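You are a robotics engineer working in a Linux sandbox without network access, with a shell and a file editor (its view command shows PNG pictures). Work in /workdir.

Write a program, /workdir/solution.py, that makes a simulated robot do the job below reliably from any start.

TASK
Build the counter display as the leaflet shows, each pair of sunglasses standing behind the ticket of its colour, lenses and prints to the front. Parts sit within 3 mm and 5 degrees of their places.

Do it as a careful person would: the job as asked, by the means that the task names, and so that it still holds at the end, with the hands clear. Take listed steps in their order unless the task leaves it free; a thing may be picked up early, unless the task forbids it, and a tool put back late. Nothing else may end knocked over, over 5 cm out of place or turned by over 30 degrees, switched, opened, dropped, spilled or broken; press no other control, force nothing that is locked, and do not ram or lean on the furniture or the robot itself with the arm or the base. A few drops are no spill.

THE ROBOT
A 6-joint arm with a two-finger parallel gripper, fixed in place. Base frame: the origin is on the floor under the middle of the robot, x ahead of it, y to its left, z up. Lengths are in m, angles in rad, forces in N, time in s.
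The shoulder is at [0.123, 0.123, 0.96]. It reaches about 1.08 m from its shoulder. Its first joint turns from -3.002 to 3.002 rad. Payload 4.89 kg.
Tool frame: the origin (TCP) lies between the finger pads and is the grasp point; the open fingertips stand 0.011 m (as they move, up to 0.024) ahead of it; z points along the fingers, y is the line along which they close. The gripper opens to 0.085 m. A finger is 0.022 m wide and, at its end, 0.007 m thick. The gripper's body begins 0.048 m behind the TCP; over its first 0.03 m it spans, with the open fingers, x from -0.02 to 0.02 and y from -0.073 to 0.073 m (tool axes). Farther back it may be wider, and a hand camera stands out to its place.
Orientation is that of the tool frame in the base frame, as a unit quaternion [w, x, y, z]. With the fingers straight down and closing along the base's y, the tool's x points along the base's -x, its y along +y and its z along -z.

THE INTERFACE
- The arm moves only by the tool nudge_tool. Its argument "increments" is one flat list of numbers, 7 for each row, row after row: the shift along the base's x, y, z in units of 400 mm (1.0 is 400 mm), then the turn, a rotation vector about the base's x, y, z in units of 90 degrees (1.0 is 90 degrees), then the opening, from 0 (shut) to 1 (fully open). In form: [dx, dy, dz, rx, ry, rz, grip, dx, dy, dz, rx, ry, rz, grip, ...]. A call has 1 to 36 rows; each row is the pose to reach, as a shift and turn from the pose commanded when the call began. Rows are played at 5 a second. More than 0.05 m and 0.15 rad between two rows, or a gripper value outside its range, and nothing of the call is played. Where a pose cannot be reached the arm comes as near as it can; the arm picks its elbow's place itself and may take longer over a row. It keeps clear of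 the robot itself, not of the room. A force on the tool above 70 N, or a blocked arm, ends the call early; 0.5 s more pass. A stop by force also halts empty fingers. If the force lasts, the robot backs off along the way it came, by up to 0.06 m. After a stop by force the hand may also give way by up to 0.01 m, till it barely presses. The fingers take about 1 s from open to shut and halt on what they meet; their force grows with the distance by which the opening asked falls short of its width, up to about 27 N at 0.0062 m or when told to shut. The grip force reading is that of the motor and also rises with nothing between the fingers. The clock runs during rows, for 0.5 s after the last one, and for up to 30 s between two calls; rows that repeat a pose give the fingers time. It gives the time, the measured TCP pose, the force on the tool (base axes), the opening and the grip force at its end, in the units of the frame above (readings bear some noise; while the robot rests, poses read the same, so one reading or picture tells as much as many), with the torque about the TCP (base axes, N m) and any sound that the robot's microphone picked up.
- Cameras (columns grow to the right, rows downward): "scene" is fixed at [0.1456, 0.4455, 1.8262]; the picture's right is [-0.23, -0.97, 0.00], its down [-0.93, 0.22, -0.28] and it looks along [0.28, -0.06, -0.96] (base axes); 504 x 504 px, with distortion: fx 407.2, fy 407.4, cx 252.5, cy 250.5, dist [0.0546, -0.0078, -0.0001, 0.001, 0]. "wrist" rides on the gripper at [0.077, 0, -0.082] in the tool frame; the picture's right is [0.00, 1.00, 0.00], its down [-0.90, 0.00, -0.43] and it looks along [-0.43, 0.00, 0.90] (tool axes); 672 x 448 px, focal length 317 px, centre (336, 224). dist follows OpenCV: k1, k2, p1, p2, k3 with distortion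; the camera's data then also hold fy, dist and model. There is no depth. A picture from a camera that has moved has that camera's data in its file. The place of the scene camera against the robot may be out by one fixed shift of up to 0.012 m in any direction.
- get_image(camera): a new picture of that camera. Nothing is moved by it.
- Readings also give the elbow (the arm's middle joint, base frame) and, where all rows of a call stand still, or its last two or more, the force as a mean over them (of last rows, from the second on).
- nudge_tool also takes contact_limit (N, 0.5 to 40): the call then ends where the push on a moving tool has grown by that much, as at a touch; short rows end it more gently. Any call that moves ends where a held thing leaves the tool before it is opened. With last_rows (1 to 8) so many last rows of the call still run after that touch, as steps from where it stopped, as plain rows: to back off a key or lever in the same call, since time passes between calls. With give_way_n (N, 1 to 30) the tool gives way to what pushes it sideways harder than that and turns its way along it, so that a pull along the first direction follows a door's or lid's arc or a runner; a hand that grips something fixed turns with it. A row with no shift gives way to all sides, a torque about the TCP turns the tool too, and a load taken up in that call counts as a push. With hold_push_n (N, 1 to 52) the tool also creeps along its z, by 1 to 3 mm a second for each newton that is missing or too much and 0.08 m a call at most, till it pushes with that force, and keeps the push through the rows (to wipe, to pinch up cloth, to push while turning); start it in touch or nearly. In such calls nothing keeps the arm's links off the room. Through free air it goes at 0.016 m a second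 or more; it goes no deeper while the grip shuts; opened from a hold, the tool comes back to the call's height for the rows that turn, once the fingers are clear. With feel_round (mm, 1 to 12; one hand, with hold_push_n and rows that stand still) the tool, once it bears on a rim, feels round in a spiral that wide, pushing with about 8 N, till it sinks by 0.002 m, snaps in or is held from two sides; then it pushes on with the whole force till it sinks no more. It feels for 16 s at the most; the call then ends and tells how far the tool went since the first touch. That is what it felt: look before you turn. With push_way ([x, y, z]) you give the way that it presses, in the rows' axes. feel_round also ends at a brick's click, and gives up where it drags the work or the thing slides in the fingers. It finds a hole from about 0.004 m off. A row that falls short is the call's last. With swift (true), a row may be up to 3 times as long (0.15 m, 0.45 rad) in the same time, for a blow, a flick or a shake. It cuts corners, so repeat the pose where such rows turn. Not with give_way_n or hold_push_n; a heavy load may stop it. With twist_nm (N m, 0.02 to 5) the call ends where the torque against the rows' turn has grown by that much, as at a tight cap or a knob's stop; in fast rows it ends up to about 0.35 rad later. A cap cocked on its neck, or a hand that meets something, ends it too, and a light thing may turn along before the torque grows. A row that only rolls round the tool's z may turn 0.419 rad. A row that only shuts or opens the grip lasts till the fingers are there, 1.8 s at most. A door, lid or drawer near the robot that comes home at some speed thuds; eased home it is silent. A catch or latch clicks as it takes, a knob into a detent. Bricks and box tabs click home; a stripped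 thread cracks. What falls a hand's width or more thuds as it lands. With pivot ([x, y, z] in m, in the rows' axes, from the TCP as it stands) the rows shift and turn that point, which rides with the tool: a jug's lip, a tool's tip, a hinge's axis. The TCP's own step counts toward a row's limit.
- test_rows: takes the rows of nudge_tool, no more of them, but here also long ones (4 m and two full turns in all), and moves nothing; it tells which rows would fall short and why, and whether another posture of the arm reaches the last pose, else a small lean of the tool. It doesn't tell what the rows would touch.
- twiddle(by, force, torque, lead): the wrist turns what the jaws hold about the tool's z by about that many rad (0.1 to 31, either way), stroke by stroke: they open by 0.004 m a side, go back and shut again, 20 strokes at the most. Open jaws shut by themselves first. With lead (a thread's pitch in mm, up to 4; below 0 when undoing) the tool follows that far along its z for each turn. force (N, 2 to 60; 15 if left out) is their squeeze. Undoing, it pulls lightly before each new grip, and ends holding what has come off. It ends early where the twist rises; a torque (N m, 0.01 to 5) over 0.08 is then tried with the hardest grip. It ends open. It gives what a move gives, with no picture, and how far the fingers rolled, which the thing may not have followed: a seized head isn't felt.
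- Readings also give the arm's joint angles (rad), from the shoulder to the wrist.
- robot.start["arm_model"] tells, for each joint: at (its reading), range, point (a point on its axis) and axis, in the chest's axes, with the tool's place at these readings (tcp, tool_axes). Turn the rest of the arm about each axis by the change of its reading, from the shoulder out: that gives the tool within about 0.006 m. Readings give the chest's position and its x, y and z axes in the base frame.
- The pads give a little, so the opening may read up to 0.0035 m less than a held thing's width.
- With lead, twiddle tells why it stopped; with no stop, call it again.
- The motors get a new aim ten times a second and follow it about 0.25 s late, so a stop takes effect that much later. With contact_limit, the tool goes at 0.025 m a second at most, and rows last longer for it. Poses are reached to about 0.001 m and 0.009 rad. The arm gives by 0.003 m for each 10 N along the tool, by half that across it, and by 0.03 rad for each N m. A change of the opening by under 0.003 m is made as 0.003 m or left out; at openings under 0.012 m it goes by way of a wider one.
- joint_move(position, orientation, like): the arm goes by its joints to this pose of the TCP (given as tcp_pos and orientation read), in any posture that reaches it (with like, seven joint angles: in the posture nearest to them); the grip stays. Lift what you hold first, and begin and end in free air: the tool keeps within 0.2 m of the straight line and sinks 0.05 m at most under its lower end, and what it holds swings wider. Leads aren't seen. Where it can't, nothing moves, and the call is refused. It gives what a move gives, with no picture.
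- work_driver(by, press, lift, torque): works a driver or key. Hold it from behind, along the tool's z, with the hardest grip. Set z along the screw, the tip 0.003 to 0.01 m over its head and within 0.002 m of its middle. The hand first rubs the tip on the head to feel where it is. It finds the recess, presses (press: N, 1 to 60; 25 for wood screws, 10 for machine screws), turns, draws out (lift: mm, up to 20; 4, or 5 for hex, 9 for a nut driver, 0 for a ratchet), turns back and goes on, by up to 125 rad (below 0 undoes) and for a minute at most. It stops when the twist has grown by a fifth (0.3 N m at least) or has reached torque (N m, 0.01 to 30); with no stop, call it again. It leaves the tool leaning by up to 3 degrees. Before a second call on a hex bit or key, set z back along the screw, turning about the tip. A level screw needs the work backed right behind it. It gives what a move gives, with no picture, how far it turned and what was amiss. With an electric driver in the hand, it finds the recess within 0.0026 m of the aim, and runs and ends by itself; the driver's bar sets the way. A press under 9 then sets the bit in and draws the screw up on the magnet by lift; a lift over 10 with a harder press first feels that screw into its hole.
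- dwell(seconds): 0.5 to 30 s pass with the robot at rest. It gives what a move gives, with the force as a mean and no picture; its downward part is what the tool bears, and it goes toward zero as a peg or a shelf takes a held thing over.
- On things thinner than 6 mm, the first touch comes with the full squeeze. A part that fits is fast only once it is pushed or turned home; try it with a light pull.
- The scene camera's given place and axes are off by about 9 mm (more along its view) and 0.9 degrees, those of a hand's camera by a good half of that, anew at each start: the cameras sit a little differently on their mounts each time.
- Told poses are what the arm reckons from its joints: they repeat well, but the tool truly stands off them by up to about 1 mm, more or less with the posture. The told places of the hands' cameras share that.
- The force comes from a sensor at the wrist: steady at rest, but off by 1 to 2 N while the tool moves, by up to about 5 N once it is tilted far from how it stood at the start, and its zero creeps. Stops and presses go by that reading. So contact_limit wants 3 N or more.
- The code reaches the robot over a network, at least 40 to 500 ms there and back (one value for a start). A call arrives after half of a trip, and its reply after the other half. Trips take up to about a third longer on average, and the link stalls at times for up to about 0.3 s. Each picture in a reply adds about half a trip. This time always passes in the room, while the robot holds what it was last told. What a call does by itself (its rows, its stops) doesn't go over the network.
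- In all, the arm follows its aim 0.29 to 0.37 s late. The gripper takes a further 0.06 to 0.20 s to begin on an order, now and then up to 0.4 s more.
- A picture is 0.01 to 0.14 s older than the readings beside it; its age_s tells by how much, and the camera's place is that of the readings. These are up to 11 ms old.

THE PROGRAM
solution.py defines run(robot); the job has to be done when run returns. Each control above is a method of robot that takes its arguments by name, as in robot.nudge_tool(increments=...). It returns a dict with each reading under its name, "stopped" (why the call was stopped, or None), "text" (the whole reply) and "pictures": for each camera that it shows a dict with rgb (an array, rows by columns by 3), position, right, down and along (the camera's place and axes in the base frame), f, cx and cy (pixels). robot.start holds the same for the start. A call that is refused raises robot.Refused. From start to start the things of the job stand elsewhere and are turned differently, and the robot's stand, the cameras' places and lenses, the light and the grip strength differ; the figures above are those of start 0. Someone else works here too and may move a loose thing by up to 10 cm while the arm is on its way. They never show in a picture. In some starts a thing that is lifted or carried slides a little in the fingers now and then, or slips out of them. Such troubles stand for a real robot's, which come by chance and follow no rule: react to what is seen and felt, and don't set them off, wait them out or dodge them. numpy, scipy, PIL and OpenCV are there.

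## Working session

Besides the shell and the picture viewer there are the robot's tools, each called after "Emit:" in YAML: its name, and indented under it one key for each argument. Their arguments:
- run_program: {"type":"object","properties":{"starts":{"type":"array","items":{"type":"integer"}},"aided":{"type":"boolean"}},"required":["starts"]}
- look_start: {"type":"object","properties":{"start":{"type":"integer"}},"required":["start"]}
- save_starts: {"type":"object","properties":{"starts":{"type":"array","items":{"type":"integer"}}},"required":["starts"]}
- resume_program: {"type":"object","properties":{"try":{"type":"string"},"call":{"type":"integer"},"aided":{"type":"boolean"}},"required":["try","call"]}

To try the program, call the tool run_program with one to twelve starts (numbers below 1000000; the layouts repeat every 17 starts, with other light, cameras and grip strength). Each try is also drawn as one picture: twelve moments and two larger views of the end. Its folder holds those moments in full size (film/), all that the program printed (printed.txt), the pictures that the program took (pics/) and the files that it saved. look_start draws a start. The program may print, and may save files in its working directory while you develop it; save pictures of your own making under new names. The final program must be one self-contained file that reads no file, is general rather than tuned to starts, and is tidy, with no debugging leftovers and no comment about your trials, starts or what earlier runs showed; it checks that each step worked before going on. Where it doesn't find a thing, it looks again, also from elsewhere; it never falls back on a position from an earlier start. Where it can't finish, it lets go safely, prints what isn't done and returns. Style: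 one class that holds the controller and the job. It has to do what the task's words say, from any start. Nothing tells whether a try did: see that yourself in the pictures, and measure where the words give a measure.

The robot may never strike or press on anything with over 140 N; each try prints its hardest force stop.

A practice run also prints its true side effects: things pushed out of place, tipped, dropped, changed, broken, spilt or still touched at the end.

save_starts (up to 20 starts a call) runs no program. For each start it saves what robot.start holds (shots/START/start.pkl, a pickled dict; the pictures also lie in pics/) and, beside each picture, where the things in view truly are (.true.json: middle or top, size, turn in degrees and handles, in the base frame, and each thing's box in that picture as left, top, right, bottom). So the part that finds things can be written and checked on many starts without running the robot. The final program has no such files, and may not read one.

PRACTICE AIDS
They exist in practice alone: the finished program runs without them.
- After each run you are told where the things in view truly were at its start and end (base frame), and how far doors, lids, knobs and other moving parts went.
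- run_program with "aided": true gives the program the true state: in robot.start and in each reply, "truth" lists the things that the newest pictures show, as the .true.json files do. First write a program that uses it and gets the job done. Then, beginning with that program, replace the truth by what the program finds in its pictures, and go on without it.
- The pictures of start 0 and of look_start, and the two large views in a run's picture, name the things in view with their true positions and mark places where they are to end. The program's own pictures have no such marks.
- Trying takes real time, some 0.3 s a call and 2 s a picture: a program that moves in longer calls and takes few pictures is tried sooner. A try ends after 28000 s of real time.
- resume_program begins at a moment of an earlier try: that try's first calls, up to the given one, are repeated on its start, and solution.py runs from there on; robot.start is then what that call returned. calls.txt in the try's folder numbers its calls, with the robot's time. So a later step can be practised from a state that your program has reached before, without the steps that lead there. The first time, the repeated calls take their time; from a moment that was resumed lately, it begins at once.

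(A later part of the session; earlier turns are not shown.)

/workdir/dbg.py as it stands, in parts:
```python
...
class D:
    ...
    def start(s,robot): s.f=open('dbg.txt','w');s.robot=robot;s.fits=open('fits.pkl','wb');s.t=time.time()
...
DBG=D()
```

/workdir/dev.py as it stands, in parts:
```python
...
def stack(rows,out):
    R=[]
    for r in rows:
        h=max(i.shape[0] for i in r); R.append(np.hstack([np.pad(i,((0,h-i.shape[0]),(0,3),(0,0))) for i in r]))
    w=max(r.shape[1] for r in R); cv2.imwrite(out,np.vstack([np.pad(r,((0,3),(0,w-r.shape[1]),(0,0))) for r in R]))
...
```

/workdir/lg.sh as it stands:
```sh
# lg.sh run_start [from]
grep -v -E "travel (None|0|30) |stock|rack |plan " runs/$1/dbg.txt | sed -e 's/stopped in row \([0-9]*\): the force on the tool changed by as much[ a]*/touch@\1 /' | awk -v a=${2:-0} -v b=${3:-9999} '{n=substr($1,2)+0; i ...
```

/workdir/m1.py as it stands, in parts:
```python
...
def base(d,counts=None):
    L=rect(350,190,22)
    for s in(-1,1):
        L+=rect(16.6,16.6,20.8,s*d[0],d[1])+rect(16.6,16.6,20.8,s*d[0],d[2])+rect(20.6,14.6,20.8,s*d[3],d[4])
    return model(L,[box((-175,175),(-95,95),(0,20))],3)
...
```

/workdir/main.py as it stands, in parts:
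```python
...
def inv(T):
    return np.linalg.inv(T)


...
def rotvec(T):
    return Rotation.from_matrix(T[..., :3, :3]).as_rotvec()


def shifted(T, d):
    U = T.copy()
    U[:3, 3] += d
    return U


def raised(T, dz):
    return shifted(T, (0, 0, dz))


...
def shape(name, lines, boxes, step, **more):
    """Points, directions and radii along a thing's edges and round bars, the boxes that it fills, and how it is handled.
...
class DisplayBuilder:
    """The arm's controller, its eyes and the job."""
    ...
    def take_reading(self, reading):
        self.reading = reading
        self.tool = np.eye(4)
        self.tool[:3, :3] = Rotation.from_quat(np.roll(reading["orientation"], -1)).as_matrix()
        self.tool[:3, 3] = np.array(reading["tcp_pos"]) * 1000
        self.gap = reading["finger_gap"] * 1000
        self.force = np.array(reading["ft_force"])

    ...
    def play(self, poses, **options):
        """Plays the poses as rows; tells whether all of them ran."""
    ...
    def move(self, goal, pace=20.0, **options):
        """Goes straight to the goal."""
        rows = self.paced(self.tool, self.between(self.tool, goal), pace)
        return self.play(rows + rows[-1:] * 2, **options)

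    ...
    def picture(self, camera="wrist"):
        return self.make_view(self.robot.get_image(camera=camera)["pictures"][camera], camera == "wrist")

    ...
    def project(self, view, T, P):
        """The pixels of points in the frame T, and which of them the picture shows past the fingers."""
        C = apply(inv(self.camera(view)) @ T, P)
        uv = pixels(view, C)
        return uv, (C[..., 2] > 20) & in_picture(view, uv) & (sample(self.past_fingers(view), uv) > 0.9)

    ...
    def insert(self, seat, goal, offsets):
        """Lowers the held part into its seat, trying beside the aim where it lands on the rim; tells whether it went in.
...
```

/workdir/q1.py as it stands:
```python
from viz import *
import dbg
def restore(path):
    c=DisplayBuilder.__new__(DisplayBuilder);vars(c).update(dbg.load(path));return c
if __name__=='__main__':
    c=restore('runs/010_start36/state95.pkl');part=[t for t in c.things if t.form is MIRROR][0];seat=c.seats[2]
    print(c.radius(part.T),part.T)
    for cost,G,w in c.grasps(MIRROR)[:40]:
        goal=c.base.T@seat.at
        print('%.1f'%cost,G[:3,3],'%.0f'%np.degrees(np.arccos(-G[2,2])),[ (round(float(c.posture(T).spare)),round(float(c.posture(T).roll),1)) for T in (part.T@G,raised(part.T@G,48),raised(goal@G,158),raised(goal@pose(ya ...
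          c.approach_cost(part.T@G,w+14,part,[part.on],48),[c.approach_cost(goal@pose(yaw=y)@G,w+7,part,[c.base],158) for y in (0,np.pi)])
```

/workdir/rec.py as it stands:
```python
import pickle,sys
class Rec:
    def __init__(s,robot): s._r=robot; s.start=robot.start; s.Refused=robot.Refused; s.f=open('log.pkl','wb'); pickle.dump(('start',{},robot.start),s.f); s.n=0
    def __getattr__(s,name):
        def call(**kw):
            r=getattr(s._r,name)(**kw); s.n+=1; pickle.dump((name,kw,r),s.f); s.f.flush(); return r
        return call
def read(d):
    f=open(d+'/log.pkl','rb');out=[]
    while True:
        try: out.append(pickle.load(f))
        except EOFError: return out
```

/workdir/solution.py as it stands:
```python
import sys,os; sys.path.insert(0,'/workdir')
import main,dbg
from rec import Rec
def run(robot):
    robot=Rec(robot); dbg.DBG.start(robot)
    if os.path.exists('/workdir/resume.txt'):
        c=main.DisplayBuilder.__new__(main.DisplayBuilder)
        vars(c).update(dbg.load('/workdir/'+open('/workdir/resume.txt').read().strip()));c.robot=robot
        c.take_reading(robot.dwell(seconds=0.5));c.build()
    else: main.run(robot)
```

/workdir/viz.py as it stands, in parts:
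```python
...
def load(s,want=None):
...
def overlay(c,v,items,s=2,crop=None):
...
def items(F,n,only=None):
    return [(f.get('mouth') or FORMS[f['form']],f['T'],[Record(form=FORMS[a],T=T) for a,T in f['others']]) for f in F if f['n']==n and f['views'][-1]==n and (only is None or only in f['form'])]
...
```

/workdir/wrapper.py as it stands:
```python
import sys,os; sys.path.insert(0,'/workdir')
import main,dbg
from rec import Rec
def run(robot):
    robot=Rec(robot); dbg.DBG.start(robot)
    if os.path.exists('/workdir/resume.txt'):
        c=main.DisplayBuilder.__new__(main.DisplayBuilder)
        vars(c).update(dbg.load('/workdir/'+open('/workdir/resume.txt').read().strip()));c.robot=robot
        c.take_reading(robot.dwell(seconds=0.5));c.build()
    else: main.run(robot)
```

Emit:
run_program:
  starts: [36,40,41,42]
  aided: true

```text
start 36: the program ran to its end; ended at 382 s after 184 calls; force stops 0; side effects: show mirror is still touched; picture: runs/012_start36/film.png
truly, at the start (base frame, m): display base middle [0.573, 0.646, 0.751], turned -40.0 degrees; short post middle [0.87, 0.245, 0.763], turned -169.0 degrees; display cradle middle [0.149, 0.735, 0.751], turned -44.0 degrees; blue ticket middle [0.396, 0.455, 0.757], turned -38.0 degrees; blue sunglasses middle [0.737, 0.419, 0.764], turned -48.0 degrees; short post middle [0.823, 0.164, 0.763], turned -64.0 degrees; display cradle middle [0.26, 0.738, 0.751], turned -38.0 degrees; yellow ticket middle [0.348, 0.491, 0.757], turned -38.0 degrees; yellow sunglasses middle [0.824, 0.503, 0.764], turned -51.0 degrees; tall post middle [0.768, 0.272, 0.794], turned -44.0 degrees; display cradle middle [0.33, 0.826, 0.751], turned -63.0 degrees; pink ticket middle [0.301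, 0.528, 0.757], turned -38.0 degrees; pink sunglasses middle [0.577, 0.272, 0.764], turned -75.0 degrees; tall post middle [0.803, 0.308, 0.794], turned -44.0 degrees; display cradle middle [0.428, 0.945, 0.751], turned 35.0 degrees; green ticket middle [0.443, 0.418, 0.757], turned -38.0 degrees
truly, at the end (base frame, m): display base middle [0.546, 0.614, 0.751], turned -40.0 degrees; short post middle [0.87, 0.245, 0.763], turned -169.0 degrees; display cradle middle [0.149, 0.735, 0.751], turned -44.0 degrees; blue ticket middle [0.396, 0.455, 0.757], turned -38.0 degrees; blue sunglasses middle [0.737, 0.419, 0.764], turned -48.0 degrees; short post middle [0.823, 0.164, 0.763], turned -64.0 degrees; display cradle middle [0.26, 0.738, 0.751], turned -38.0 degrees; yellow ticket middle [0.348, 0.491, 0.757], turned -38.0 degrees; yellow sunglasses middle [0.824, 0.503, 0.764], turned -51.0 degrees; tall post middle [0.768, 0.272, 0.794], turned -44.0 degrees; display cradle middle [0.33, 0.826, 0.751], turned -63.0 degrees; pink ticket middle [0.301, 0.528, 0.757], turned -38.0 degrees; pink sunglasses middle [0.577, 0.272, 0.764], turned -75.0 degrees; tall post middle [0.803, 0.308, 0.794], turned -44.0 degrees; display cradle middle [0.428, 0.945, 0.751], turned 35.0 degrees; green ticket middle [0.443, 0.418, 0.757], turned -38.0 degrees
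Not done: the mirror did not go into its seat

start 40: the program ran to its end; ended at 894 s after 404 calls; force stops 0; side effects: show blue ticket is still touched; picture: runs/012_start40/film.png
truly, at the start (base frame, m): display base middle [0.561, 0.522, 0.751], turned -45.0 degrees; short post middle [0.647, 0.3, 0.763], turned -81.0 degrees; display cradle middle [0.217, 0.601, 0.751], turned 127.0 degrees; blue ticket middle [0.462, 0.322, 0.757], turned -50.0 degrees; blue sunglasses middle [0.779, 0.277, 0.764], turned -53.0 degrees; short post middle [0.683, 0.121, 0.763], turned -121.0 degrees; display cradle middle [0.281, 0.664, 0.751], turned -44.0 degrees; yellow ticket middle [0.424, 0.369, 0.757], turned -50.0 degrees; yellow sunglasses middle [0.828, 0.355, 0.764], turned -51.0 degrees; tall post middle [0.835, 0.144, 0.794], turned -40.0 degrees; display cradle middle [0.36, 0.717, 0.751], turned -51.0 degrees; pink ticket middle [0.385, 0.415, 0.757], turned -50.0 degrees; pink sunglasses middle [0.608, 0.19, 0.764], turned 98.0 degrees; tall post middle [0.867, 0.182, 0.794], turned -40.0 degrees; display cradle middle [0.556, 0.862, 0.751], turned -162.0 degrees; green ticket middle [0.501, 0.276, 0.757], turned -50.0 degrees
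truly, at the end (base frame, m): display base middle [0.561, 0.522, 0.751], turned -45.0 degrees; display cradle middle [0.458, 0.538, 0.793], turned -45.0 degrees; blue ticket middle [0.441, 0.524, 0.819], turned -45.0 degrees; blue sunglasses middle [0.779, 0.277, 0.764], turned -53.0 degrees; display cradle middle [0.578, 0.418, 0.793], turned -45.0 degrees; yellow ticket middle [0.424, 0.369, 0.757], turned -50.0 degrees; yellow sunglasses middle [0.828, 0.355, 0.764], turned -51.0 degrees; tall post middle [0.512, 0.593, 0.794], turned -44.0 degrees; display cradle middle [0.508, 0.589, 0.843], turned -45.0 degrees; pink ticket middle [0.386, 0.415, 0.757], turned -50.0 degrees; pink sunglasses middle [0.608, 0.19, 0.764], turned 98.0 degrees; display cradle middle [0.629, 0.469, 0.843], turned -45.0 degrees; green ticket middle [0.501, 0.277, 0.757], turned -50.0 degrees; green sunglasses middle [0.727, 0.232, 0.764], turned -43.0 degrees; grooved upright middle [0.56, 0.627, 0.829], turned 136.0 degrees; grooved upright middle [0.667, 0.521, 0.829], turned 135.0 degrees
Not done: the ticket did not go into its seat

start 41: the program ran to its end; ended at 859 s after 430 calls; force stops 0; side effects: show yellow ticket is still touched; picture: runs/012_start41/film.png
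truly, at the start (base frame, m): display base middle [0.565, 0.52, 0.751], turned -44.0 degrees; short post middle [0.708, 0.115, 0.763], turned -164.0 degrees; display cradle middle [0.203, 0.599, 0.751], turned -41.0 degrees; blue ticket middle [0.444, 0.348, 0.757], turned -39.0 degrees; blue sunglasses middle [0.765, 0.285, 0.764], turned 142.0 degrees; short post middle [0.656, 0.119, 0.763], turned -134.0 degrees; display cradle middle [0.259, 0.663, 0.751], turned -45.0 degrees; yellow ticket middle [0.397, 0.386, 0.757], turned -39.0 degrees; yellow sunglasses middle [0.872, 0.356, 0.764], turned -71.0 degrees; tall post middle [0.862, 0.13, 0.794], turned -50.0 degrees; display cradle middle [0.343, 0.715, 0.751], turned -53.0 degrees; pink ticket middle [0.35, 0.423, 0.757], turned -39.0 degrees; pink sunglasses middle [0.582, 0.2, 0.764], turned -33.0 degrees; tall post middle [0.9, 0.162, 0.794], turned -50.0 degrees; display cradle middle [0.437, 0.878, 0.751], turned -118.0 degrees; green ticket middle [0.491, 0.311, 0.757], turned -39.0 degrees
truly, at the end (base frame, m): display base middle [0.565, 0.52, 0.751], turned -44.0 degrees; display cradle middle [0.461, 0.533, 0.793], turned -44.0 degrees; blue ticket middle [0.447, 0.519, 0.809], turned -44.0 degrees; blue sunglasses middle [0.765, 0.285, 0.764], turned 142.0 degrees; display cradle middle [0.585, 0.416, 0.793], turned -44.0 degrees; yellow ticket middle [0.571, 0.403, 0.819], turned -44.0 degrees; yellow sunglasses middle [0.872, 0.356, 0.764], turned -71.0 degrees; display cradle middle [0.511, 0.586, 0.843], turned -44.0 degrees; pink ticket middle [0.352, 0.426, 0.757], turned -39.0 degrees; pink sunglasses middle [0.582, 0.2, 0.764], turned -33.0 degrees; tall post middle [0.638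, 0.473, 0.794], turned 46.0 degrees; display cradle middle [0.634, 0.468, 0.843], turned -44.0 degrees; green ticket middle [0.492, 0.312, 0.757], turned -39.0 degrees; green sunglasses middle [0.734, 0.203, 0.764], turned -61.0 degrees; grooved upright middle [0.562, 0.625, 0.829], turned -43.0 degrees; grooved upright middle [0.671, 0.522, 0.829], turned -44.0 degrees
Not done: the ticket did not go into its seat

start 42: the program ran to its end; ended at 710 s after 355 calls; force stops 0; side effects: show shelf is still touched; picture: runs/012_start42/film.png
truly, at the start (base frame, m): display base middle [0.503, 0.61, 0.751], turned -39.0 degrees; short post middle [0.642, 0.199, 0.763], turned -84.0 degrees; display cradle middle [0.158, 0.661, 0.751], turned -49.0 degrees; blue ticket middle [0.372, 0.398, 0.757], turned -47.0 degrees; blue sunglasses middle [0.706, 0.374, 0.764], turned -48.0 degrees; short post middle [0.507, 0.401, 0.763], turned -69.0 degrees; display cradle middle [0.211, 0.731, 0.751], turned -49.0 degrees; yellow ticket middle [0.332, 0.442, 0.757], turned -47.0 degrees; yellow sunglasses middle [0.823, 0.453, 0.764], turned -40.0 degrees; tall post middle [0.843, 0.233, 0.794], turned -40.0 degrees; display cradle middle [0.28, 0.806, 0.751], turned -44.0 degrees; pink ticket middle [0.291, 0.486, 0.757], turned -47.0 degrees; pink sunglasses middle [0.559, 0.267, 0.764], turned 160.0 degrees; tall post middle [0.875, 0.271, 0.794], turned -40.0 degrees; display cradle middle [0.392, 0.893, 0.751], turned 74.0 degrees; green ticket middle [0.413, 0.353, 0.757], turned -47.0 degrees
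truly, at the end (base frame, m): display base middle [0.514, 0.63, 0.751], turned -40.0 degrees; display cradle middle [0.409, 0.638, 0.793], turned -40.0 degrees; blue ticket middle [0.372, 0.398, 0.757], turned -47.0 degrees; blue sunglasses middle [0.706, 0.374, 0.764], turned -48.0 degrees; display cradle middle [0.521, 0.516, 0.811], turned -39.0 degrees; yellow ticket middle [0.332, 0.442, 0.757], turned -47.0 degrees; yellow sunglasses middle [0.823, 0.453, 0.764], turned -40.0 degrees; tall post middle [0.46, 0.697, 0.794], turned -40.0 degrees; display cradle middle [0.28, 0.806, 0.751], turned -44.0 degrees; pink ticket middle [0.291, 0.486, 0.757], turned -47.0 degrees; pink sunglasses middle [0.559, 0.267, 0.764], turned 160.0 degrees; tall post middle [0.59, 0.586, 0.794], turned 50.0 degrees; display cradle middle [0.392, 0.893, 0.751], turned 74.0 degrees; green ticket middle [0.413, 0.353, 0.757], turned -47.0 degrees; green sunglasses middle [0.625, 0.342, 0.764], turned -56.0 degrees; grooved upright middle [0.505, 0.734, 0.829], turned -40.0 degrees
Not done: the cradle did not go into its seat
```

```bash
cd /workdir && sh lg.sh 012_start36 84 115; echo; sh lg.sh 012_start42 230 300
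```

```text
#86 placed upright 0.83 266 [-0.41 1.10 0.60] [0.23 -0.15 -0.57]
#86 ===== mirror None [0.00 74.0 22.0]
#88 grasp mirror (14.4 [12.9 0.00 129.3] 32.0 25.0)
#90 pregrasp 0.79 173 [-0.51 -0.19 -0.01] [-0.06 -0.03 0.26]
#93 gripped 3.90 3.00 [0.50 -0.50 0.60] [0.97 -0.34 0.30]
#94 held mirror 0.91 [0.53 -0.28 -0.01] [0.37 -0.00 0.15]
#96 held mirror 0.87 [0.51 -0.35 -0.02] [0.37 -0.00 0.17]
#98 held mirror 0.91 [-0.27 0.09 0.01] [-0.25 0.00 -0.16]
#98 base 0.72 293 [0.43 -0.03 0.53] 0.01
#98 carrier upright 0.00 0 [0.11 0.80 -0.01] [0.26 -0.15 0.09]
#98 carrier upright 0.76 141 [-0.23 0.80 0.61] [0.28 0.03 -0.86]
#100 held mirror 0.83 [-0.27 0.08 0.01] [-0.17 0.00 -0.19]
#103   move touch@12 [-1.31 0.33 102.7] gap 3.90 F [-1.10 -0.50 0.40] ()
#103 insert (0 0) 144.7 [-1.10 -0.50 0.40] [0.23 -0.77 144.5]
#107 held mirror 0.67 [-0.01 0.02 -0.00] [-0.39 0.00 -0.09]
#107 base 0.75 277 [0.21 -0.13 0.19] -0.07
#107 carrier upright 0.00 0 [0.11 0.80 -0.01] [0.26 -0.15 0.09]
#107 carrier upright 0.70 138 [-0.30 0.85 0.61] [0.47 -0.03 -0.59]
#109 held mirror 0.67 [0.00 0.05 -0.00] [-0.33 0.00 -0.15]
#112   move touch@14 [-0.04 0.54 98.7] gap 3.90 F [-1.10 -1.10 -0.70] ()
#112 insert (0 0) 140.7 [-1.10 -1.10 -0.70] [0.60 0.85 140.6]

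#232 placed short post 0.94 127 [0.15 -0.77 0.04] [0.15 -0.29 0.19]
#232 ===== cradle None [-85.0 -62.0 42.0]
#234 grasp cradle (9.12 [0.00 0.00 24.9] 0.00 73.0)
#236 pregrasp 0.92 557 [-0.02 -0.04 0.06] [-0.00 -0.00 0.12]
#239 gripped 50.8 51.0 [0.70 0.50 -0.30] [0.36 -0.06 -0.34]
#240 held cradle (0.64 0.84 490 [0.24 -0.00 0.03] -0.42) (0.66 0.70 463 [0.16 0.09 -0.58] -1.23) 
#242 held cradle (0.61 0.84 490 [0.22 0.00 0.03] -0.44) (0.63 0.75 465 [0.13 0.05 -0.45] -1.14) 
#244 held cradle (0.65 0.89 491 [0.25 -0.02 0.02] -0.42) (0.65 0.89 491 [0.25 -0.02 0.02] -0.42) 
#244 base 0.95 38 [0.45 -0.11 -0.01] -0.00
#244 carrier short post 0.87 118 [-0.12 -0.64 0.15] [-0.05 0.05 -0.36]
#246 held cradle (0.66 0.92 490 [0.26 -0.02 0.01] -0.39) (0.66 0.92 490 [0.26 -0.02 0.01] -0.39) 
#249   move touch@17 [0.15 0.96 6.15] gap 50.8 F [0.80 0.40 0.60] ()
#249 insert (0 0) 0.15 [0.80 0.40 0.60] [-0.43 0.88 0.15]
#250 held cradle (0.67 0.92 490 [0.26 -0.02 0.00] -0.37) (0.68 0.91 467 [0.24 -0.03 -0.07] -0.56) 
#253 placed cradle 0.88 556 [0.21 0.19 -0.25] [0.06 0.05 0.37]
#253 ===== cradle None [85.0 -62.0 42.0]
#255 grasp cradle (7.60 [0.00 0.00 24.9] 0.00 73.0)
#257 pregrasp 0.06 556 [0.15 0.23 0.01] [0.00 -0.00 -0.62]
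#257 SETBACK the cradle is no longer where it was
#257 ===== cradle None [85.0 -62.0 42.0]
#259 moved? cradle None 0.11 530 (54.3)
#259 grasp cradle (12.3 [0.00 0.00 24.9] 0.00 65.0)
#261 pregrasp 0.67 557 [0.04 0.21 -0.32] [0.00 -0.00 0.06]
#264 gripped 50.8 51.0 [1.00 0.80 -0.20] [-0.16 -0.38 -0.23]
#265 held cradle (0.51 0.71 493 [0.15 0.07 -0.10] -0.03) (0.53 0.58 464 [1.87 0.19 -1.03] -1.50) 
#267 held cradle (0.53 0.71 491 [0.14 0.08 -0.11] -0.09) (0.53 0.78 490 [2.04 0.09 -0.05] 0.01) 
#269 held cradle (0.49 0.71 493 [0.67 0.05 -0.12] -0.04) (0.52 0.73 492 [2.77 0.02 -0.25] 0.35) 
#269 base 0.91 32 [-0.87 -0.06 0.01] -0.05
#269 carrier short post 0.82 118 [0.33 -0.61 0.05] [0.03 -0.13 0.40]
#271 held cradle (0.52 0.74 492 [0.62 0.05 -0.09] -0.04) (0.54 0.78 490 [2.21 0.05 -0.11] -0.06) 
#274   move touch@7 [0.47 0.31 15.7] gap 50.8 F [0.90 0.10 0.60] ()
#274 insert (0 0) 9.65 [0.90 0.10 0.60] [0.18 0.46 9.65]
#278 held cradle (0.52 0.68 491 [0.24 0.05 -0.13] -0.13) (0.51 0.72 493 [2.53 0.03 -0.19] 0.41) 
#278 base 0.82 22 [-0.12 0.20 0.05] -0.04
#278 carrier short post 0.86 118 [0.37 -0.54 0.01] [-0.03 -0.07 0.65]
#280 held cradle (0.49 0.72 493 [-0.07 0.05 -0.12] -0.07) (0.51 0.82 492 [2.59 -0.39 2.77] -0.01) 
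#283   move touch@7 [0.00 0.61 15.5] gap 50.8 F [0.50 -0.20 0.70] ()
#283 insert (0 0) 9.53 [0.50 -0.20 0.70] [-0.34 0.46 9.53]
#287   move touch@7 [-0.03 0.17 15.5] gap 50.8 F [0.50 0.30 0.70] ()
#287 insert (1.20 0) 9.53 [0.50 0.30 0.70] [1.12 0.10 9.53]
#291   move touch@8 [0.73 -0.05 15.5] gap 50.8 F [0.50 0.40 0.20] ()
#291 insert (-1.20 0) 9.53 [0.50 0.40 0.20] [-0.56 0.41 9.53]
#295   move touch@8 [0.14 0.68 15.4] gap 50.8 F [0.30 0.10 0.30] ()
#295 insert (0 1.20) 9.43 [0.30 0.10 0.30] [-0.18 1.84 9.43]
#299   move touch@7 [1.06 -0.06 15.3] gap 50.8 F [0.40 0.50 0.60] ()
#299 insert (0 -1.20) 9.33 [0.40 0.50 0.60] [1.00 -0.56 9.33]
```

```bash
cd /workdir && grep -h -n SLID runs/012*/dbg.txt | cut -c1-150; sh lg.sh 012_start40 | awk '/===== ticket/{f=1} f' | head -32; echo;  sh lg.sh 012_start41 | awk '/===== ticket/{f=1} f' | grep -E "=====|insert|mouth|placed|carrier"| head -24
```

```text
43:#53 held upright (0.55 0.72 249 [-0.18 0.27 -0.32] -0.16) (0.69 0.88 247 [-0.11 0.30 -3.09] -1.70) SLID
45:#56 held upright (0.40 0.70 247 [0.12 0.09 0.52] 1.27) (0.58 0.82 245 [0.87 0.11 1.69] 0.82) SLID
247:#312 held ticket (0.37 0.69 94 [0.10 -0.38 0.37] -0.16) (0.66 0.87 89 [-0.97 -0.25 0.79] -5.40) SLID
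248:#314 held ticket (0.29 0.90 88 [-0.16 0.13 0.14] -0.13) (0.40 0.98 89 [-1.02 0.04 1.23] 6.51) SLID
254:#318 held ticket (0.35 0.77 88 [0.05 0.07 -0.06] 0.46) (0.48 0.82 104 [1.72 -0.25 -4.37] 22.0) SLID
258:#325 held ticket (0.27 0.73 101 [-0.04 0.13 0.18] -0.20) (0.42 0.83 92 [0.55 0.17 -4.05] -12.4) SLID
49:#61 held upright (0.58 0.81 241 [0.19 0.18 -0.33] -0.01) (0.75 0.86 243 [0.05 0.17 1.53] -0.24) SLID
132:#165 held tall post (0.51 0.77 151 [-0.01 0.14 -0.31] -0.05) (0.63 0.70 149 [-0.60 0.31 -1.08] -3.97) SLID
133:#167 held tall post (0.50 0.67 149 [0.42 -0.04 -0.14] 0.63) (0.61 0.89 150 [1.80 -0.12 -0.69] 2.72) SLID
250:#315 held ticket (0.35 0.85 108 [0.08 0.15 -0.22] -0.14) (0.71 0.99 109 [2.40 0.14 -5.77] -5.82) SLID
251:#317 held ticket (0.26 0.80 106 [-0.06 0.13 0.10] -0.10) (0.38 0.90 110 [-0.16 0.10 2.34] 4.03) SLID
253:#319 held ticket (0.38 0.90 107 [-0.25 -0.07 0.36] -0.40) (0.56 1.00 105 [-2.28 -0.06 4.52] 0.51) SLID
260:#327 held ticket (0.41 0.76 105 [0.11 0.07 -0.10] 0.17) (0.57 0.83 96 [-2.81 0.20 3.95] -3.42) SLID
270:#340 held ticket (0.26 0.89 107 [0.14 0.22 -0.40] -0.11) (0.56 0.90 107 [0.05 0.20 -8.20] 9.58) SLID
271:#342 held ticket (0.33 0.78 108 [-0.07 0.06 0.10] -0.07) (0.61 0.95 109 [0.47 0.07 2.21] 4.99) SLID
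158:#198 held short post (0.57 0.82 94 [-0.03 0.00 -0.16] 0.32) (0.67 0.97 94 [1.03 -0.05 -0.77] -1.68) SLID
#302 ===== ticket blue [-85.0 -81.5 57.0]
#302 travel 70 0 1.89 [21.5 60.0]
#306 lettering ticket blue 0.14 False
#306 grasp ticket (7.09 [0.00 0.00 39.4] 0.00 25.0)
#308 pregrasp 0.86 146 [-0.65 -0.69 0.01] [0.02 -0.01 -0.90]
#311 gripped 2.90 3.00 [0.40 0.40 0.20] [0.24 -0.22 -0.43]
#312 held ticket (0.37 0.69 94 [0.10 -0.38 0.37] -0.16) (0.66 0.87 89 [-0.97 -0.25 0.79] -5.40) SLID
#314 held ticket (0.29 0.90 88 [-0.16 0.13 0.14] -0.13) (0.40 0.98 89 [-1.02 0.04 1.23] 6.51) SLID
#316 held ticket (0.42 0.98 90 [0.14 0.10 -0.31] 0.45) (0.48 0.94 90 [0.05 0.05 -2.21] 4.23) 
#316 base 0.93 101 [0.68 -0.96 0.09] -0.11
#316 carrier cradle 0.62 529 [0.01 0.72 0.23] [0.06 -0.30 -0.13]
#316 mouth 0.44 82 [-0.03 0.31 0.00] -0.03
#318 held ticket (0.35 0.77 88 [0.05 0.07 -0.06] 0.46) (0.48 0.82 104 [1.72 -0.25 -4.37] 22.0) SLID
#321   move touch@7 [-0.38 -0.66 4.18] gap 2.90 F [0.40 -0.70 2.70] ()
#321 insert (0 0) 4.68 [0.40 -0.70 2.70] [0.12 -0.83 4.67]
#325 held ticket (0.27 0.73 101 [-0.04 0.13 0.18] -0.20) (0.42 0.83 92 [0.55 0.17 -4.05] -12.4) SLID
#327 held ticket (0.54 0.86 94 [0.03 -0.14 0.08] 0.23) (0.55 0.75 96 [2.52 -0.23 -3.02] -1.55) 
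#327 base 0.92 36 [-0.00 -0.02 -0.00] -0.07
#327 carrier cradle 0.75 529 [0.39 1.29 0.21] [0.03 -0.25 -0.01]
#327 mouth 0.58 88 [-0.24 1.07 -0.00] -0.02
#329 held ticket (0.47 0.77 95 [0.12 -0.27 0.19] -0.02) (0.48 0.66 108 [1.07 0.10 14.9] -21.9) 
#332   move touch@4 [-0.34 0.06 7.51] gap 2.90 F [-0.70 -1.80 3.00] ()
#332 insert (0 0) 8.01 [-0.70 -1.80 3.00] [0.12 -0.37 8.03]
#336   move touch@4 [0.31 0.61 8.21] gap 2.90 F [-0.50 -1.50 2.90] ()
#336 insert (1.20 0) 8.71 [-0.50 -1.50 2.90] [1.21 0.55 8.72]
#340   move touch@5 [-0.60 -0.69 6.61] gap 2.90 F [-0.20 -1.80 3.10] ()
#340 insert (-1.20 0) 7.11 [-0.20 -1.80 3.10] [-0.98 -1.02 7.12]
#344   move touch@4 [-0.49 -0.79 7.81] gap 2.90 F [-0.60 -0.70 2.20] ()
#344 insert (0 1.20) 8.31 [-0.60 -0.70 2.20] [0.22 0.34 8.31]
#348   move touch@6 [-0.60 -0.99 6.21] gap 2.90 F [0.40 -0.80 2.70] ()
#348 insert (0 -1.20) 6.71 [0.40 -0.80 2.70] [0.30 -2.28 6.71]
#352 held ticket (0.51 0.80 93 [0.04 -0.06 0.24] -0.29) (0.52 0.76 98 [2.48 -0.19 -2.79] -2.27) 

#305 ===== ticket blue [-85.0 -81.5 57.0]
#321 carrier cradle 0.68 415 [0.32 -0.58 -0.82] [0.05 -0.29 -0.56]
#321 mouth 0.54 83 [-0.16 2.19 0.00] 0.09
#326 insert (0 0) 0.27 [0.40 -0.50 0.10] [-0.22 -0.07 0.27]
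#330 placed ticket 0.84 157 [0.04 -0.18 -0.81] [0.11 0.08 1.04]
#330 ===== ticket yellow [85.0 -81.5 57.0]
#344 carrier cradle 0.74 602 [0.98 0.02 0.04] [0.11 -0.17 -0.19]
#344 mouth 0.77 100 [-1.34 -0.06 0.00] 0.00
#349 insert (0 0) 6.77 [-1.30 -1.70 1.50] [0.17 -0.49 6.80]
#353 carrier cradle 0.66 607 [0.51 0.14 0.50] [0.20 -0.25 -0.28]
#353 mouth 0.99 100 [-1.74 -1.03 -0.00] 0.13
#358 insert (0 0) 5.45 [-0.70 -0.80 1.50] [-0.23 -0.41 5.46]
#362 insert (1.20 0) 5.75 [-0.60 -1.90 1.50] [1.07 0.17 5.77]
#366 insert (-1.20 0) 5.95 [-0.90 -1.40 1.70] [-1.22 0.11 5.98]
#370 insert (0 1.20) 6.25 [-1.30 -1.40 1.10] [-0.35 0.65 6.24]
#374 insert (0 -1.20) 5.15 [-0.70 -1.10 1.60] [-0.14 -0.90 5.14]
#378 carrier cradle 0.76 612 [0.48 0.47 1.80] [0.25 -0.17 0.05]
#378 mouth 0.66 100 [-1.18 0.50 -0.00] -0.03
#383 insert (0 0) 5.14 [-1.00 -1.80 1.30] [0.21 -0.60 5.13]
#387 insert (2.40 0) 5.74 [-0.90 -1.80 1.60] [2.53 -0.31 5.76]
#391 insert (-2.40 0) 5.04 [-1.10 -1.50 1.30] [-2.65 -1.11 5.06]
#395 insert (0 2.40) 7.04 [-0.70 -1.20 1.20] [-0.06 1.82 7.03]
#399 insert (0 -2.40) 4.14 [-0.40 -0.90 1.40] [-0.20 -2.23 4.16]
#403 carrier cradle 0.79 612 [0.58 0.94 0.38] [0.23 -0.19 -0.08]
```

```bash
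cd /workdir && sh lg.sh 012_start41 330 353; python3 - <<'E'
import sys;sys.path.insert(0,'/workdir')
from viz import *
c,V,F,L=load('41',{336,340,342,344,346,353})
ims=[]
for n in (336,340,344,346,353):
    v=V[n];it=[i for i in items(F,n) if i[0].name in('ticket','mouth')]
    u=c.project(v,it[0][1],[(0,0,0)])[0][0];im=overlay(c,v,it,4);h,w=im.shape[:2];x,y=int(w-u[0]*4),int(h-u[1]*4)
    ims.append(im[max(y-450,0):y+200,x-(260 if n in(344,353) else 110):x+(260 if n in(344,353) else 110)])
stack([ims],'v/a.png')
for n in range(344,354):
    name,kw,r=L[n]
    if 'truth' in r: print(n,[(t['name'][:9],t['centre'],t['yaw'],t['tilt']) for t in r['truth'] if 'yellow t' in t['name'] or 'cradle' in t['name'] and t['centre'][0]>.57 and t['centre'][2]<.8])
E
```

```text
#330 placed ticket 0.84 157 [0.04 -0.18 -0.81] [0.11 0.08 1.04]
#330 ===== ticket yellow [85.0 -81.5 57.0]
#334 lettering ticket yellow 0.10 True
#334 grasp ticket (7.32 [0.00 0.00 39.4] 0.00 25.0)
#336 pregrasp 0.90 154 [0.35 0.16 0.00] [-0.05 -0.01 -0.17]
#339 gripped 2.90 3.00 [0.40 -0.30 0.40] [-0.11 -0.07 -0.01]
#340 held ticket (0.26 0.89 107 [0.14 0.22 -0.40] -0.11) (0.56 0.90 107 [0.05 0.20 -8.20] 9.58) SLID
#342 held ticket (0.33 0.78 108 [-0.07 0.06 0.10] -0.07) (0.61 0.95 109 [0.47 0.07 2.21] 4.99) SLID
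#344 held ticket (0.48 0.94 108 [-0.62 -0.02 0.83] 0.58) (0.52 0.96 105 [-1.96 -0.03 1.82] 0.12) 
#344 base 1.00 60 [-0.02 -0.09 -0.00] 0.01
#344 carrier cradle 0.74 602 [0.98 0.02 0.04] [0.11 -0.17 -0.19]
#344 mouth 0.77 100 [-1.34 -0.06 0.00] 0.00
#346 held ticket (0.57 0.88 108 [-0.14 -0.08 0.56] 0.64) (0.59 0.95 108 [-1.79 -0.10 1.69] 0.11) 
#349   move touch@6 [-0.44 -0.35 6.27] gap 2.90 F [-1.30 -1.70 1.50] ()
#349 insert (0 0) 6.77 [-1.30 -1.70 1.50] [0.17 -0.49 6.80]
#353 held ticket (0.46 0.92 108 [-0.50 -0.02 0.80] 0.50) (0.49 0.94 108 [-1.60 -0.02 1.52] 0.09) 
#353 base 1.00 61 [0.05 0.15 0.01] -0.10
#353 carrier cradle 0.66 607 [0.51 0.14 0.50] [0.20 -0.25 -0.28]
#353 mouth 0.99 100 [-1.74 -1.03 -0.00] 0.13
344 [('display c', [0.584, 0.416, 0.793], -44.0, 0), ('yellow ti', [0.563, 0.389, 0.835], -44.0, 14)]
345 [('display c', [0.584, 0.416, 0.793], -44.0, 0), ('yellow ti', [0.573, 0.399, 0.819], -44.0, 15)]
346 [('display c', [0.584, 0.416, 0.793], -44.0, 0), ('yellow ti', [0.573, 0.399, 0.819], -44.0, 15)]
347 [('display c', [0.584, 0.416, 0.793], -44.0, 0), ('yellow ti', [0.573, 0.4, 0.815], -44.0, 15)]
348 [('display c', [0.584, 0.416, 0.793], -44.0, 1), ('yellow ti', [0.573, 0.4, 0.813], -44.0, 15)]
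349 [('display c', [0.584, 0.416, 0.793], -44.0, 7), ('yellow ti', [0.573, 0.399, 0.811], -44.0, 16)]
350 [('display c', [0.584, 0.416, 0.793], -44.0, 6), ('yellow ti', [0.573, 0.399, 0.814], -44.0, 16)]
351 [('display c', [0.584, 0.416, 0.793], -44.0, 6), ('yellow ti', [0.573, 0.399, 0.819], -44.0, 16)]
352 [('display c', [0.584, 0.416, 0.793], -44.0, 6), ('yellow ti', [0.563, 0.388, 0.836], -44.0, 15)]
353 [('display c', [0.584, 0.416, 0.793], -44.0, 6), ('yellow ti', [0.563, 0.388, 0.836], -44.0, 15)]
```

View /workdir/v/a.png

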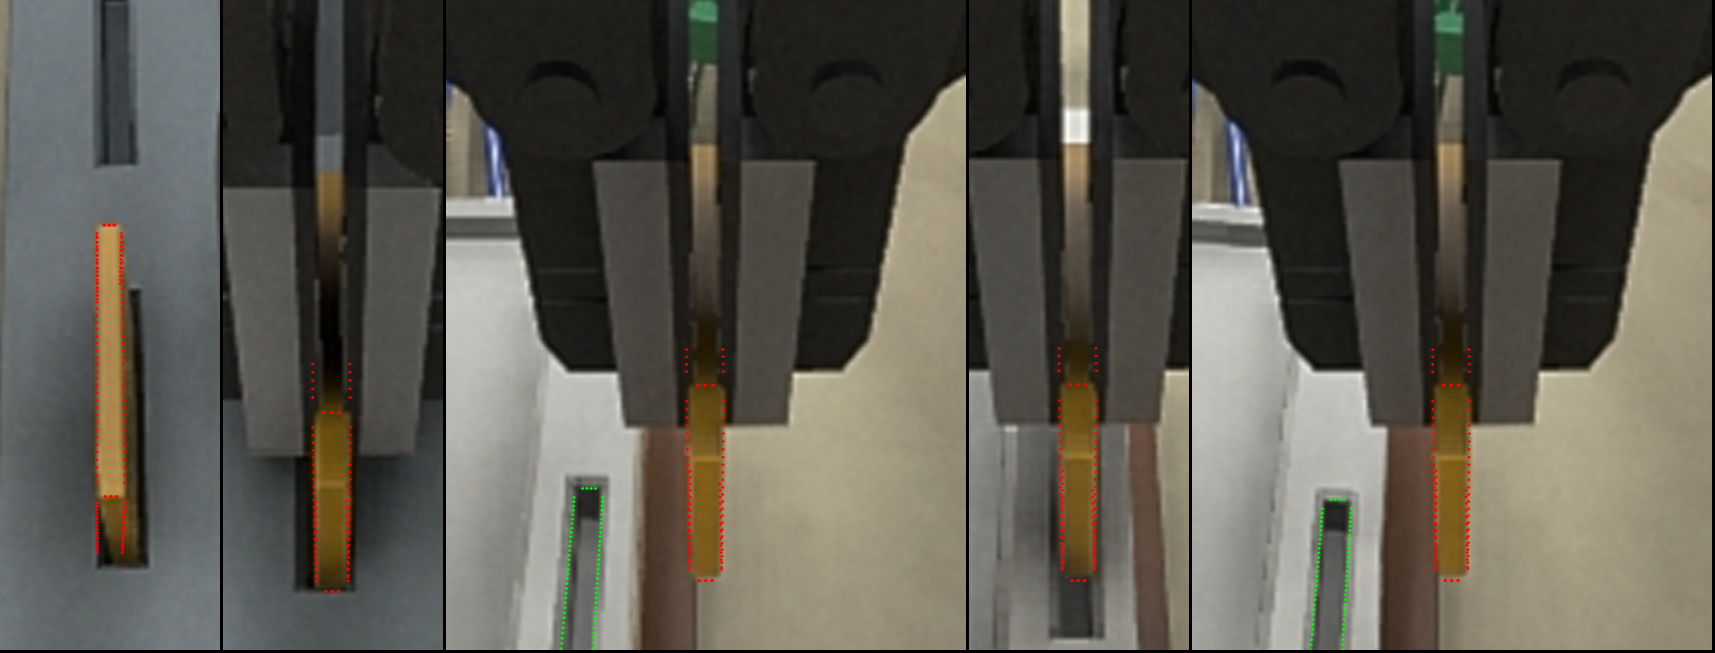

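```bash
cd /workdir && python3 - <<'E'
import sys;sys.path.insert(0,'/workdir')
from viz import *
L=rec.read('runs/012_start42');last={}
for n,(name,kw,r) in enumerate(L):
    for t in (r.get('truth') or [])[:1]:
        c=np.array(t['centre'])
        if 'base' in t['name'] and ('b' not in last or np.linalg.norm(c-last['b'])>.0015): print(n,name,c,t['yaw'],r.get('ft_force'));last['b']=c
c,V,F,L=load('runs/012_start36',{90,98,100,107})
ims=[overlay(c,V[n],[i for i in items(F,n) if i[0].name!='base'],2)[:,420:900] for n in (98,100,107)]
stack([ims],'v/a.png')
E
sh lg.sh 012_start42 | grep -E "moved|SETB|=====| base |SLID"| sed -n 1,28p
```

```text
0 start [0.5  0.61 0.75] -39.0 [0.0, 0.0, 0.0]
304 nudge_tool [0.51 0.63 0.75] -40.0 [-3.2, -5.4, -1.3]
#35 ===== upright None [-75.0 74.0 6.00]
#49 base 0.89 329 [-0.47 0.15 -0.54] -0.07
#56 ===== upright None [75.0 74.0 6.00]
#70 base 1.00 241 [-0.20 0.17 -0.33] 0.04
#77 ===== mirror None [0.00 74.0 22.0]
#90 base 0.59 235 [0.65 -1.23 0.10] 0.04
#100 ===== header None [0.00 74.0 160.0]
#114 base 0.87 197 [-0.01 0.88 0.12] -0.08
#123 ===== tall post None [-85.0 16.0 6.00]
#137 base 0.99 232 [-0.25 0.21 0.19] 0.01
#144 ===== tall post None [85.0 16.0 6.00]
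#158 base 0.95 154 [-0.08 0.18 -0.08] 0.06
#165 ===== short post None [-85.0 -56.0 6.00]
#179 base 0.89 178 [0.36 -0.01 0.13] -0.03
#186 ===== short post None [85.0 -56.0 6.00]
#198 held short post (0.57 0.82 94 [-0.03 0.00 -0.16] 0.32) (0.67 0.97 94 [1.03 -0.05 -0.77] -1.68) SLID
#200 base 0.89 127 [-0.71 0.25 0.03] 0.03
#209 base 0.91 139 [-0.05 0.00 -0.25] 0.00
#232 ===== cradle None [-85.0 -62.0 42.0]
#244 base 0.95 38 [0.45 -0.11 -0.01] -0.00
#253 ===== cradle None [85.0 -62.0 42.0]
#257 SETBACK the cradle is no longer where it was
#257 ===== cradle None [85.0 -62.0 42.0]
#259 moved? cradle None 0.11 530 (54.3)
#269 base 0.91 32 [-0.87 -0.06 0.01] -0.05
#278 base 0.82 22 [-0.12 0.20 0.05] -0.04
#303 base 0.74 19 [0.06 -0.03 0.03] 0.01
#328 base 0.00 19 [0.16 -0.08 0.01] 0.00
```

View /workdir/v/a.png

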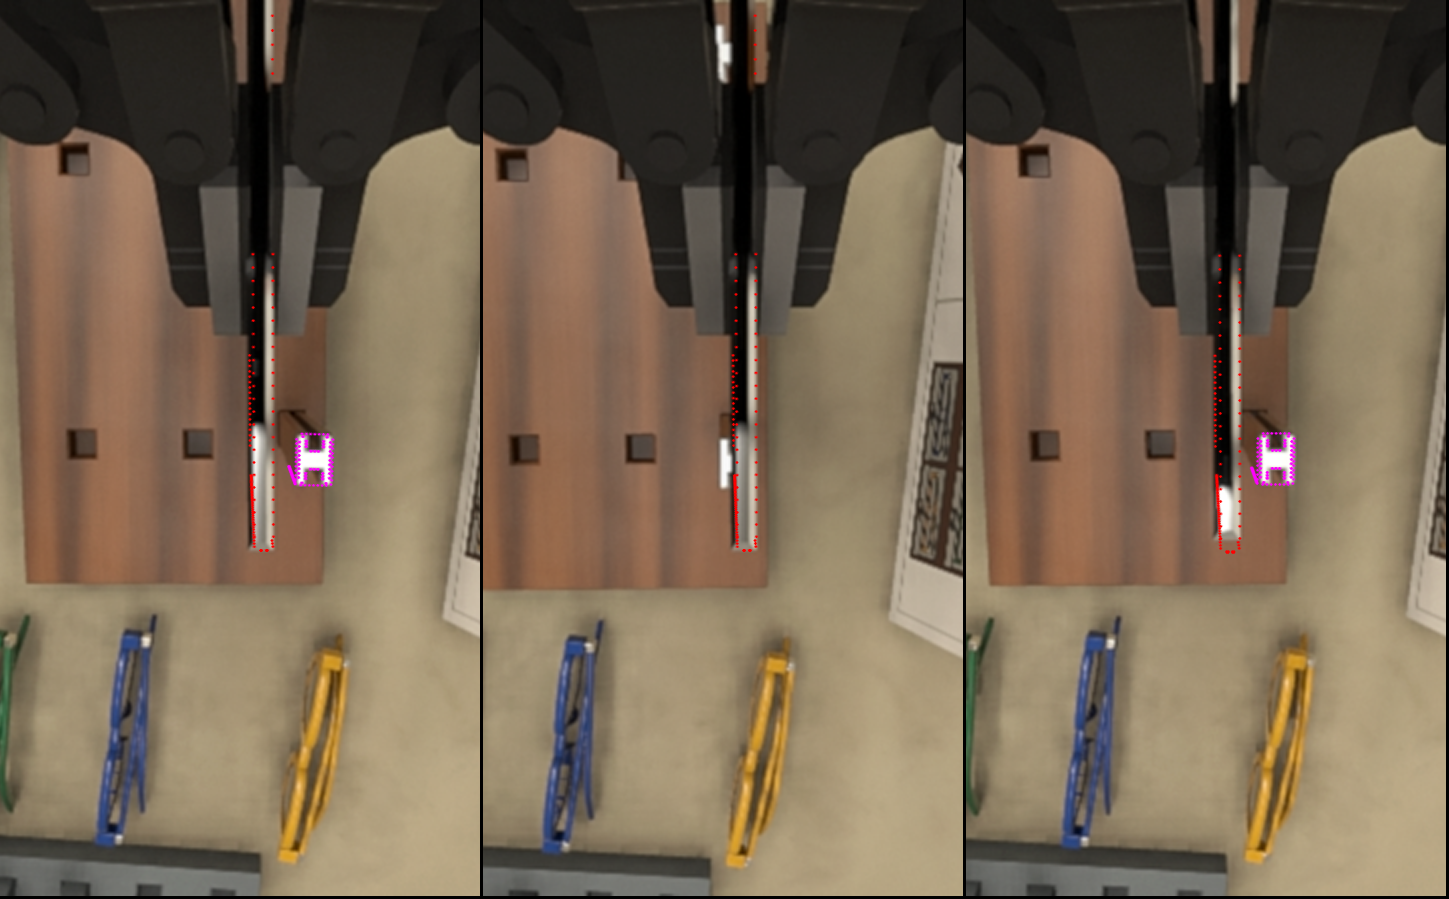

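```bash
cd /workdir && cat > exp1.py <<'E'
import sys,os; sys.path.insert(0,'/workdir')
import main,dbg,numpy as np
from main import *
from rec import Rec
def run(robot):
    robot=Rec(robot); dbg.DBG.start(robot);D=dbg.DBG
    c=DisplayBuilder.__new__(DisplayBuilder);vars(c).update(dbg.load('/workdir/runs/012_start36/state86.pkl'));c.robot=robot
    c.take_reading(robot.dwell(seconds=0.5));c.opening=0;c.picture();T0=c.tool.copy();B=c.base.T
    for dx,dy in [(0,0),(-2,0),(2,0),(0,-1.5),(0,1.5),(-4,0),(4,0)]:
        A=shifted(T0,B[:3,:2]@(dx,dy));c.move(raised(A,1),3);c.move(A,3);f0=np.array(c.reading['mean force']);row=[]
        for k in range(1,9):
            c.play([raised(A,-.9*k)]*4);f=np.array(c.reading['mean force'])-f0;p=B[:3,:3].T@(c.tool-T0)[:3,3]
            if f[2]>1.8: break
        D('probe',dx,dy,'at',p,'F',B[:3,:3].T@f,'M',B[:3,:3].T@np.array(c.reading['torque']),np.degrees(B[:3,:3].T@rotvec(c.tool@inv(T0))))
        c.picture();c.move(raised(c.tool,1-p[2]),3)
E
cp exp1.py solution.py
```

```text
(no output)
```

Emit:
resume_program:
  try: "012_start36"
  call: 102

```text
start 36: the program ran to its end; ended at 284 s after 52 calls; force stops 0; side effects: show mirror is still touched; picture: runs/013_start36/film.png
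truly, at the start (base frame, m): display base middle [0.573, 0.646, 0.751], turned -40.0 degrees; short post middle [0.87, 0.245, 0.763], turned -169.0 degrees; display cradle middle [0.149, 0.735, 0.751], turned -44.0 degrees; blue ticket middle [0.396, 0.455, 0.757], turned -38.0 degrees; blue sunglasses middle [0.737, 0.419, 0.764], turned -48.0 degrees; short post middle [0.823, 0.164, 0.763], turned -64.0 degrees; display cradle middle [0.26, 0.738, 0.751], turned -38.0 degrees; yellow ticket middle [0.348, 0.491, 0.757], turned -38.0 degrees; yellow sunglasses middle [0.824, 0.503, 0.764], turned -51.0 degrees; tall post middle [0.768, 0.272, 0.794], turned -44.0 degrees; display cradle middle [0.33, 0.826, 0.751], turned -63.0 degrees; pink ticket middle [0.301, 0.528, 0.757], turned -38.0 degrees; pink sunglasses middle [0.577, 0.272, 0.764], turned -75.0 degrees; tall post middle [0.803, 0.308, 0.794], turned -44.0 degrees; display cradle middle [0.428, 0.945, 0.751], turned 35.0 degrees; green ticket middle [0.443, 0.418, 0.757], turned -38.0 degrees
truly, at the end (base frame, m): display base middle [0.546, 0.614, 0.751], turned -40.0 degrees; short post middle [0.87, 0.245, 0.763], turned -169.0 degrees; display cradle middle [0.149, 0.735, 0.751], turned -44.0 degrees; blue ticket middle [0.396, 0.455, 0.757], turned -38.0 degrees; blue sunglasses middle [0.737, 0.419, 0.764], turned -48.0 degrees; short post middle [0.823, 0.164, 0.763], turned -64.0 degrees; display cradle middle [0.26, 0.738, 0.751], turned -38.0 degrees; yellow ticket middle [0.348, 0.491, 0.757], turned -38.0 degrees; yellow sunglasses middle [0.824, 0.503, 0.764], turned -51.0 degrees; tall post middle [0.768, 0.272, 0.794], turned -44.0 degrees; display cradle middle [0.33, 0.826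, 0.751], turned -63.0 degrees; pink ticket middle [0.301, 0.528, 0.757], turned -38.0 degrees; pink sunglasses middle [0.577, 0.272, 0.764], turned -75.0 degrees; tall post middle [0.803, 0.308, 0.794], turned -44.0 degrees; display cradle middle [0.428, 0.945, 0.751], turned 35.0 degrees; green ticket middle [0.443, 0.418, 0.757], turned -38.0 degrees
```

```bash
cd /workdir && cat runs/013_start36/dbg.txt; cp wrapper.py solution.py; python3 - <<'E'
import sys;sys.path.insert(0,'/workdir')
from viz import *
from q1 import restore
c0=restore('runs/012_start36/state86.pkl');B=c0.base.T
L=rec.read('runs/012_start36')
def tool(r):
    T=np.eye(4);T[:3,:3]=Rotation.from_quat(np.roll(r['orientation'],-1)).as_matrix();T[:3,3]=np.array(r['tcp_pos'])*1000;return T
T0=tool(L[99][2])
for n in (97,99,101,102,103,104):
    r=L[n][2];T=tool(r);print(n,B[:3,:3].T@(T-T0)[:3,3],np.degrees(B[:3,:3].T@rotvec(T@inv(T0))),r['ft_force'],r['torque'],r['joint angles'])
print((inv(B)@T0))
L=rec.read('runs/013_start36')
for n,(name,kw,r) in enumerate(L[:16]):
    if 'mean force' in r: T=tool(r);print(n,B[:3,:3].T@(T-T0)[:3,3],r['mean force'],r['torque'])
E
```

```text
#7 probe 0 0 at [-0.26 -0.47 -2.20] F [-0.35 0.15 2.31] M [0.15 -0.12 0.09] [-0.20 -0.14 0.51]
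#14 probe -2 0 at [-1.90 -0.54 -2.20] F [-0.05 0.19 2.86] M [0.09 -0.15 0.07] [0.14 -0.20 -0.14]
#21 probe 2 0 at [1.32 -0.33 -2.10] F [-0.07 0.36 2.52] M [0.05 -0.11 0.02] [-0.22 -0.30 0.35]
#28 probe 0 -1.50 at [-0.18 -1.97 -2.00] F [-0.03 0.26 2.31] M [0.15 -0.16 0.06] [-0.06 -0.04 -0.09]
#35 probe 0 1.50 at [-0.47 1.04 -2.10] F [0.08 0.27 2.94] M [0.11 -0.13 0.03] [0.04 -0.01 -0.06]
#43 probe -4 0 at [-4.19 0.03 -2.60] F [-0.22 0.10 3.46] M [0.16 -0.14 0.11] [0.08 -0.11 -0.05]
#50 probe 4 0 at [3.83 -0.06 -2.00] F [0.51 0.15 2.83] M [0.18 -0.12 0.11] [-0.03 -0.15 -0.08]
97 [  0.48 -21.98  -1.11] [-0.64 -0.31  0.42] [-0.7, -1.1, -1.4] [0.1, -0.07, 0.1] [0.876, 0.949, 0.0, 0.504, 1.45, 2.133, -1.573]
99 [0. 0. 0.] [-0.  0.  0.] [-0.7, -0.8, -1.3] [0.07, -0.09, 0.07] [0.876, 1.084, 0.0, 0.241, 1.328, 2.128, -1.564]
101 [ 0.24  0.34 -6.6 ] [-0.42  0.15  0.41] [-1.0, -0.8, -1.4] [0.06, -0.13, 0.09] [0.876, 1.077, 0.0, 0.271, 1.349, 2.126, -1.573]
102 [ 0.39  0.47 -7.4 ] [ 0.15 -0.03  0.42] [-0.2, -1.5, -1.2] [0.16, 0.0, 0.07] [0.876, 1.061, 0.0, 0.307, 1.377, 2.129, -1.573]
103 [ -0.82  -0.41 -14.1 ] [-0.24 -0.74 -0.04] [-1.1, -0.5, 0.4] [0.07, -0.04, 0.05] [0.881, 1.065, 0.0, 0.321, 1.381, 2.142, -1.557]
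104 [ 0.55  0.59 -6.6 ] [-0.58 -0.21  0.06] [-0.8, -1.0, -1.2] [0.1, -0.07, 0.07] [0.876, 1.094, 0.0, 0.236, 1.323, 2.131, -1.562]
[[  0.85  -0.01   0.53  14.  ]
 [ -0.01  -1.     0.    73.79]
 [  0.53  -0.01  -0.85 310.91]
 [  0.     0.     0.     1.  ]]
0 [ 0.46  0.39 -7.3 ] [-0.33, -1.21, -1.25] [0.16, 0.0, 0.07]
1 [ 0.54  0.45 -7.4 ] [-0.4, -1.35, -1.2] [0.16, -0.01, 0.08]
3 [ 0.34  0.68 -6.6 ] [-0.28, -1.22, -1.21] [0.09, -0.03, 0.07]
4 [-0.1  -0.34 -6.9 ] [-0.53, -1.25, -1.15] [0.1, -0.03, 0.06]
5 [ 1.55  0.65 -8.4 ] [-0.54, -1.0, -1.37] [0.05, -0.1, 0.05]
6 [ 0.46  1.17 -9.3 ] [-0.61, -1.02, -0.75] [0.09, -0.1, 0.06]
7 [ 0.28 -0.02 -9.6 ] [-0.7, -0.91, 1.16] [0.04, -0.19, 0.09]
9 [-0.01 -0.14 -7.1 ] [-0.75, -1.18, -1.3] [0.11, -0.11, 0.09]
10 [-1.22  0.68 -6.4 ] [-0.65, -1.25, -1.39] [0.12, -0.05, 0.06]
11 [-1.22 -0.1  -7.3 ] [-0.82, -1.01, -1.37] [0.09, -0.11, 0.08]
12 [-1.88  1.17 -7.7 ] [-0.75, -1.3, -1.1] [0.11, -0.13, 0.08]
13 [-1.21  0.04 -9.3 ] [-0.47, -0.8, -0.94] [0.07, -0.04, 0.07]
14 [-1.36 -0.08 -9.6 ] [-0.73, -0.83, 1.49] [-0.03, -0.17, 0.07]
```

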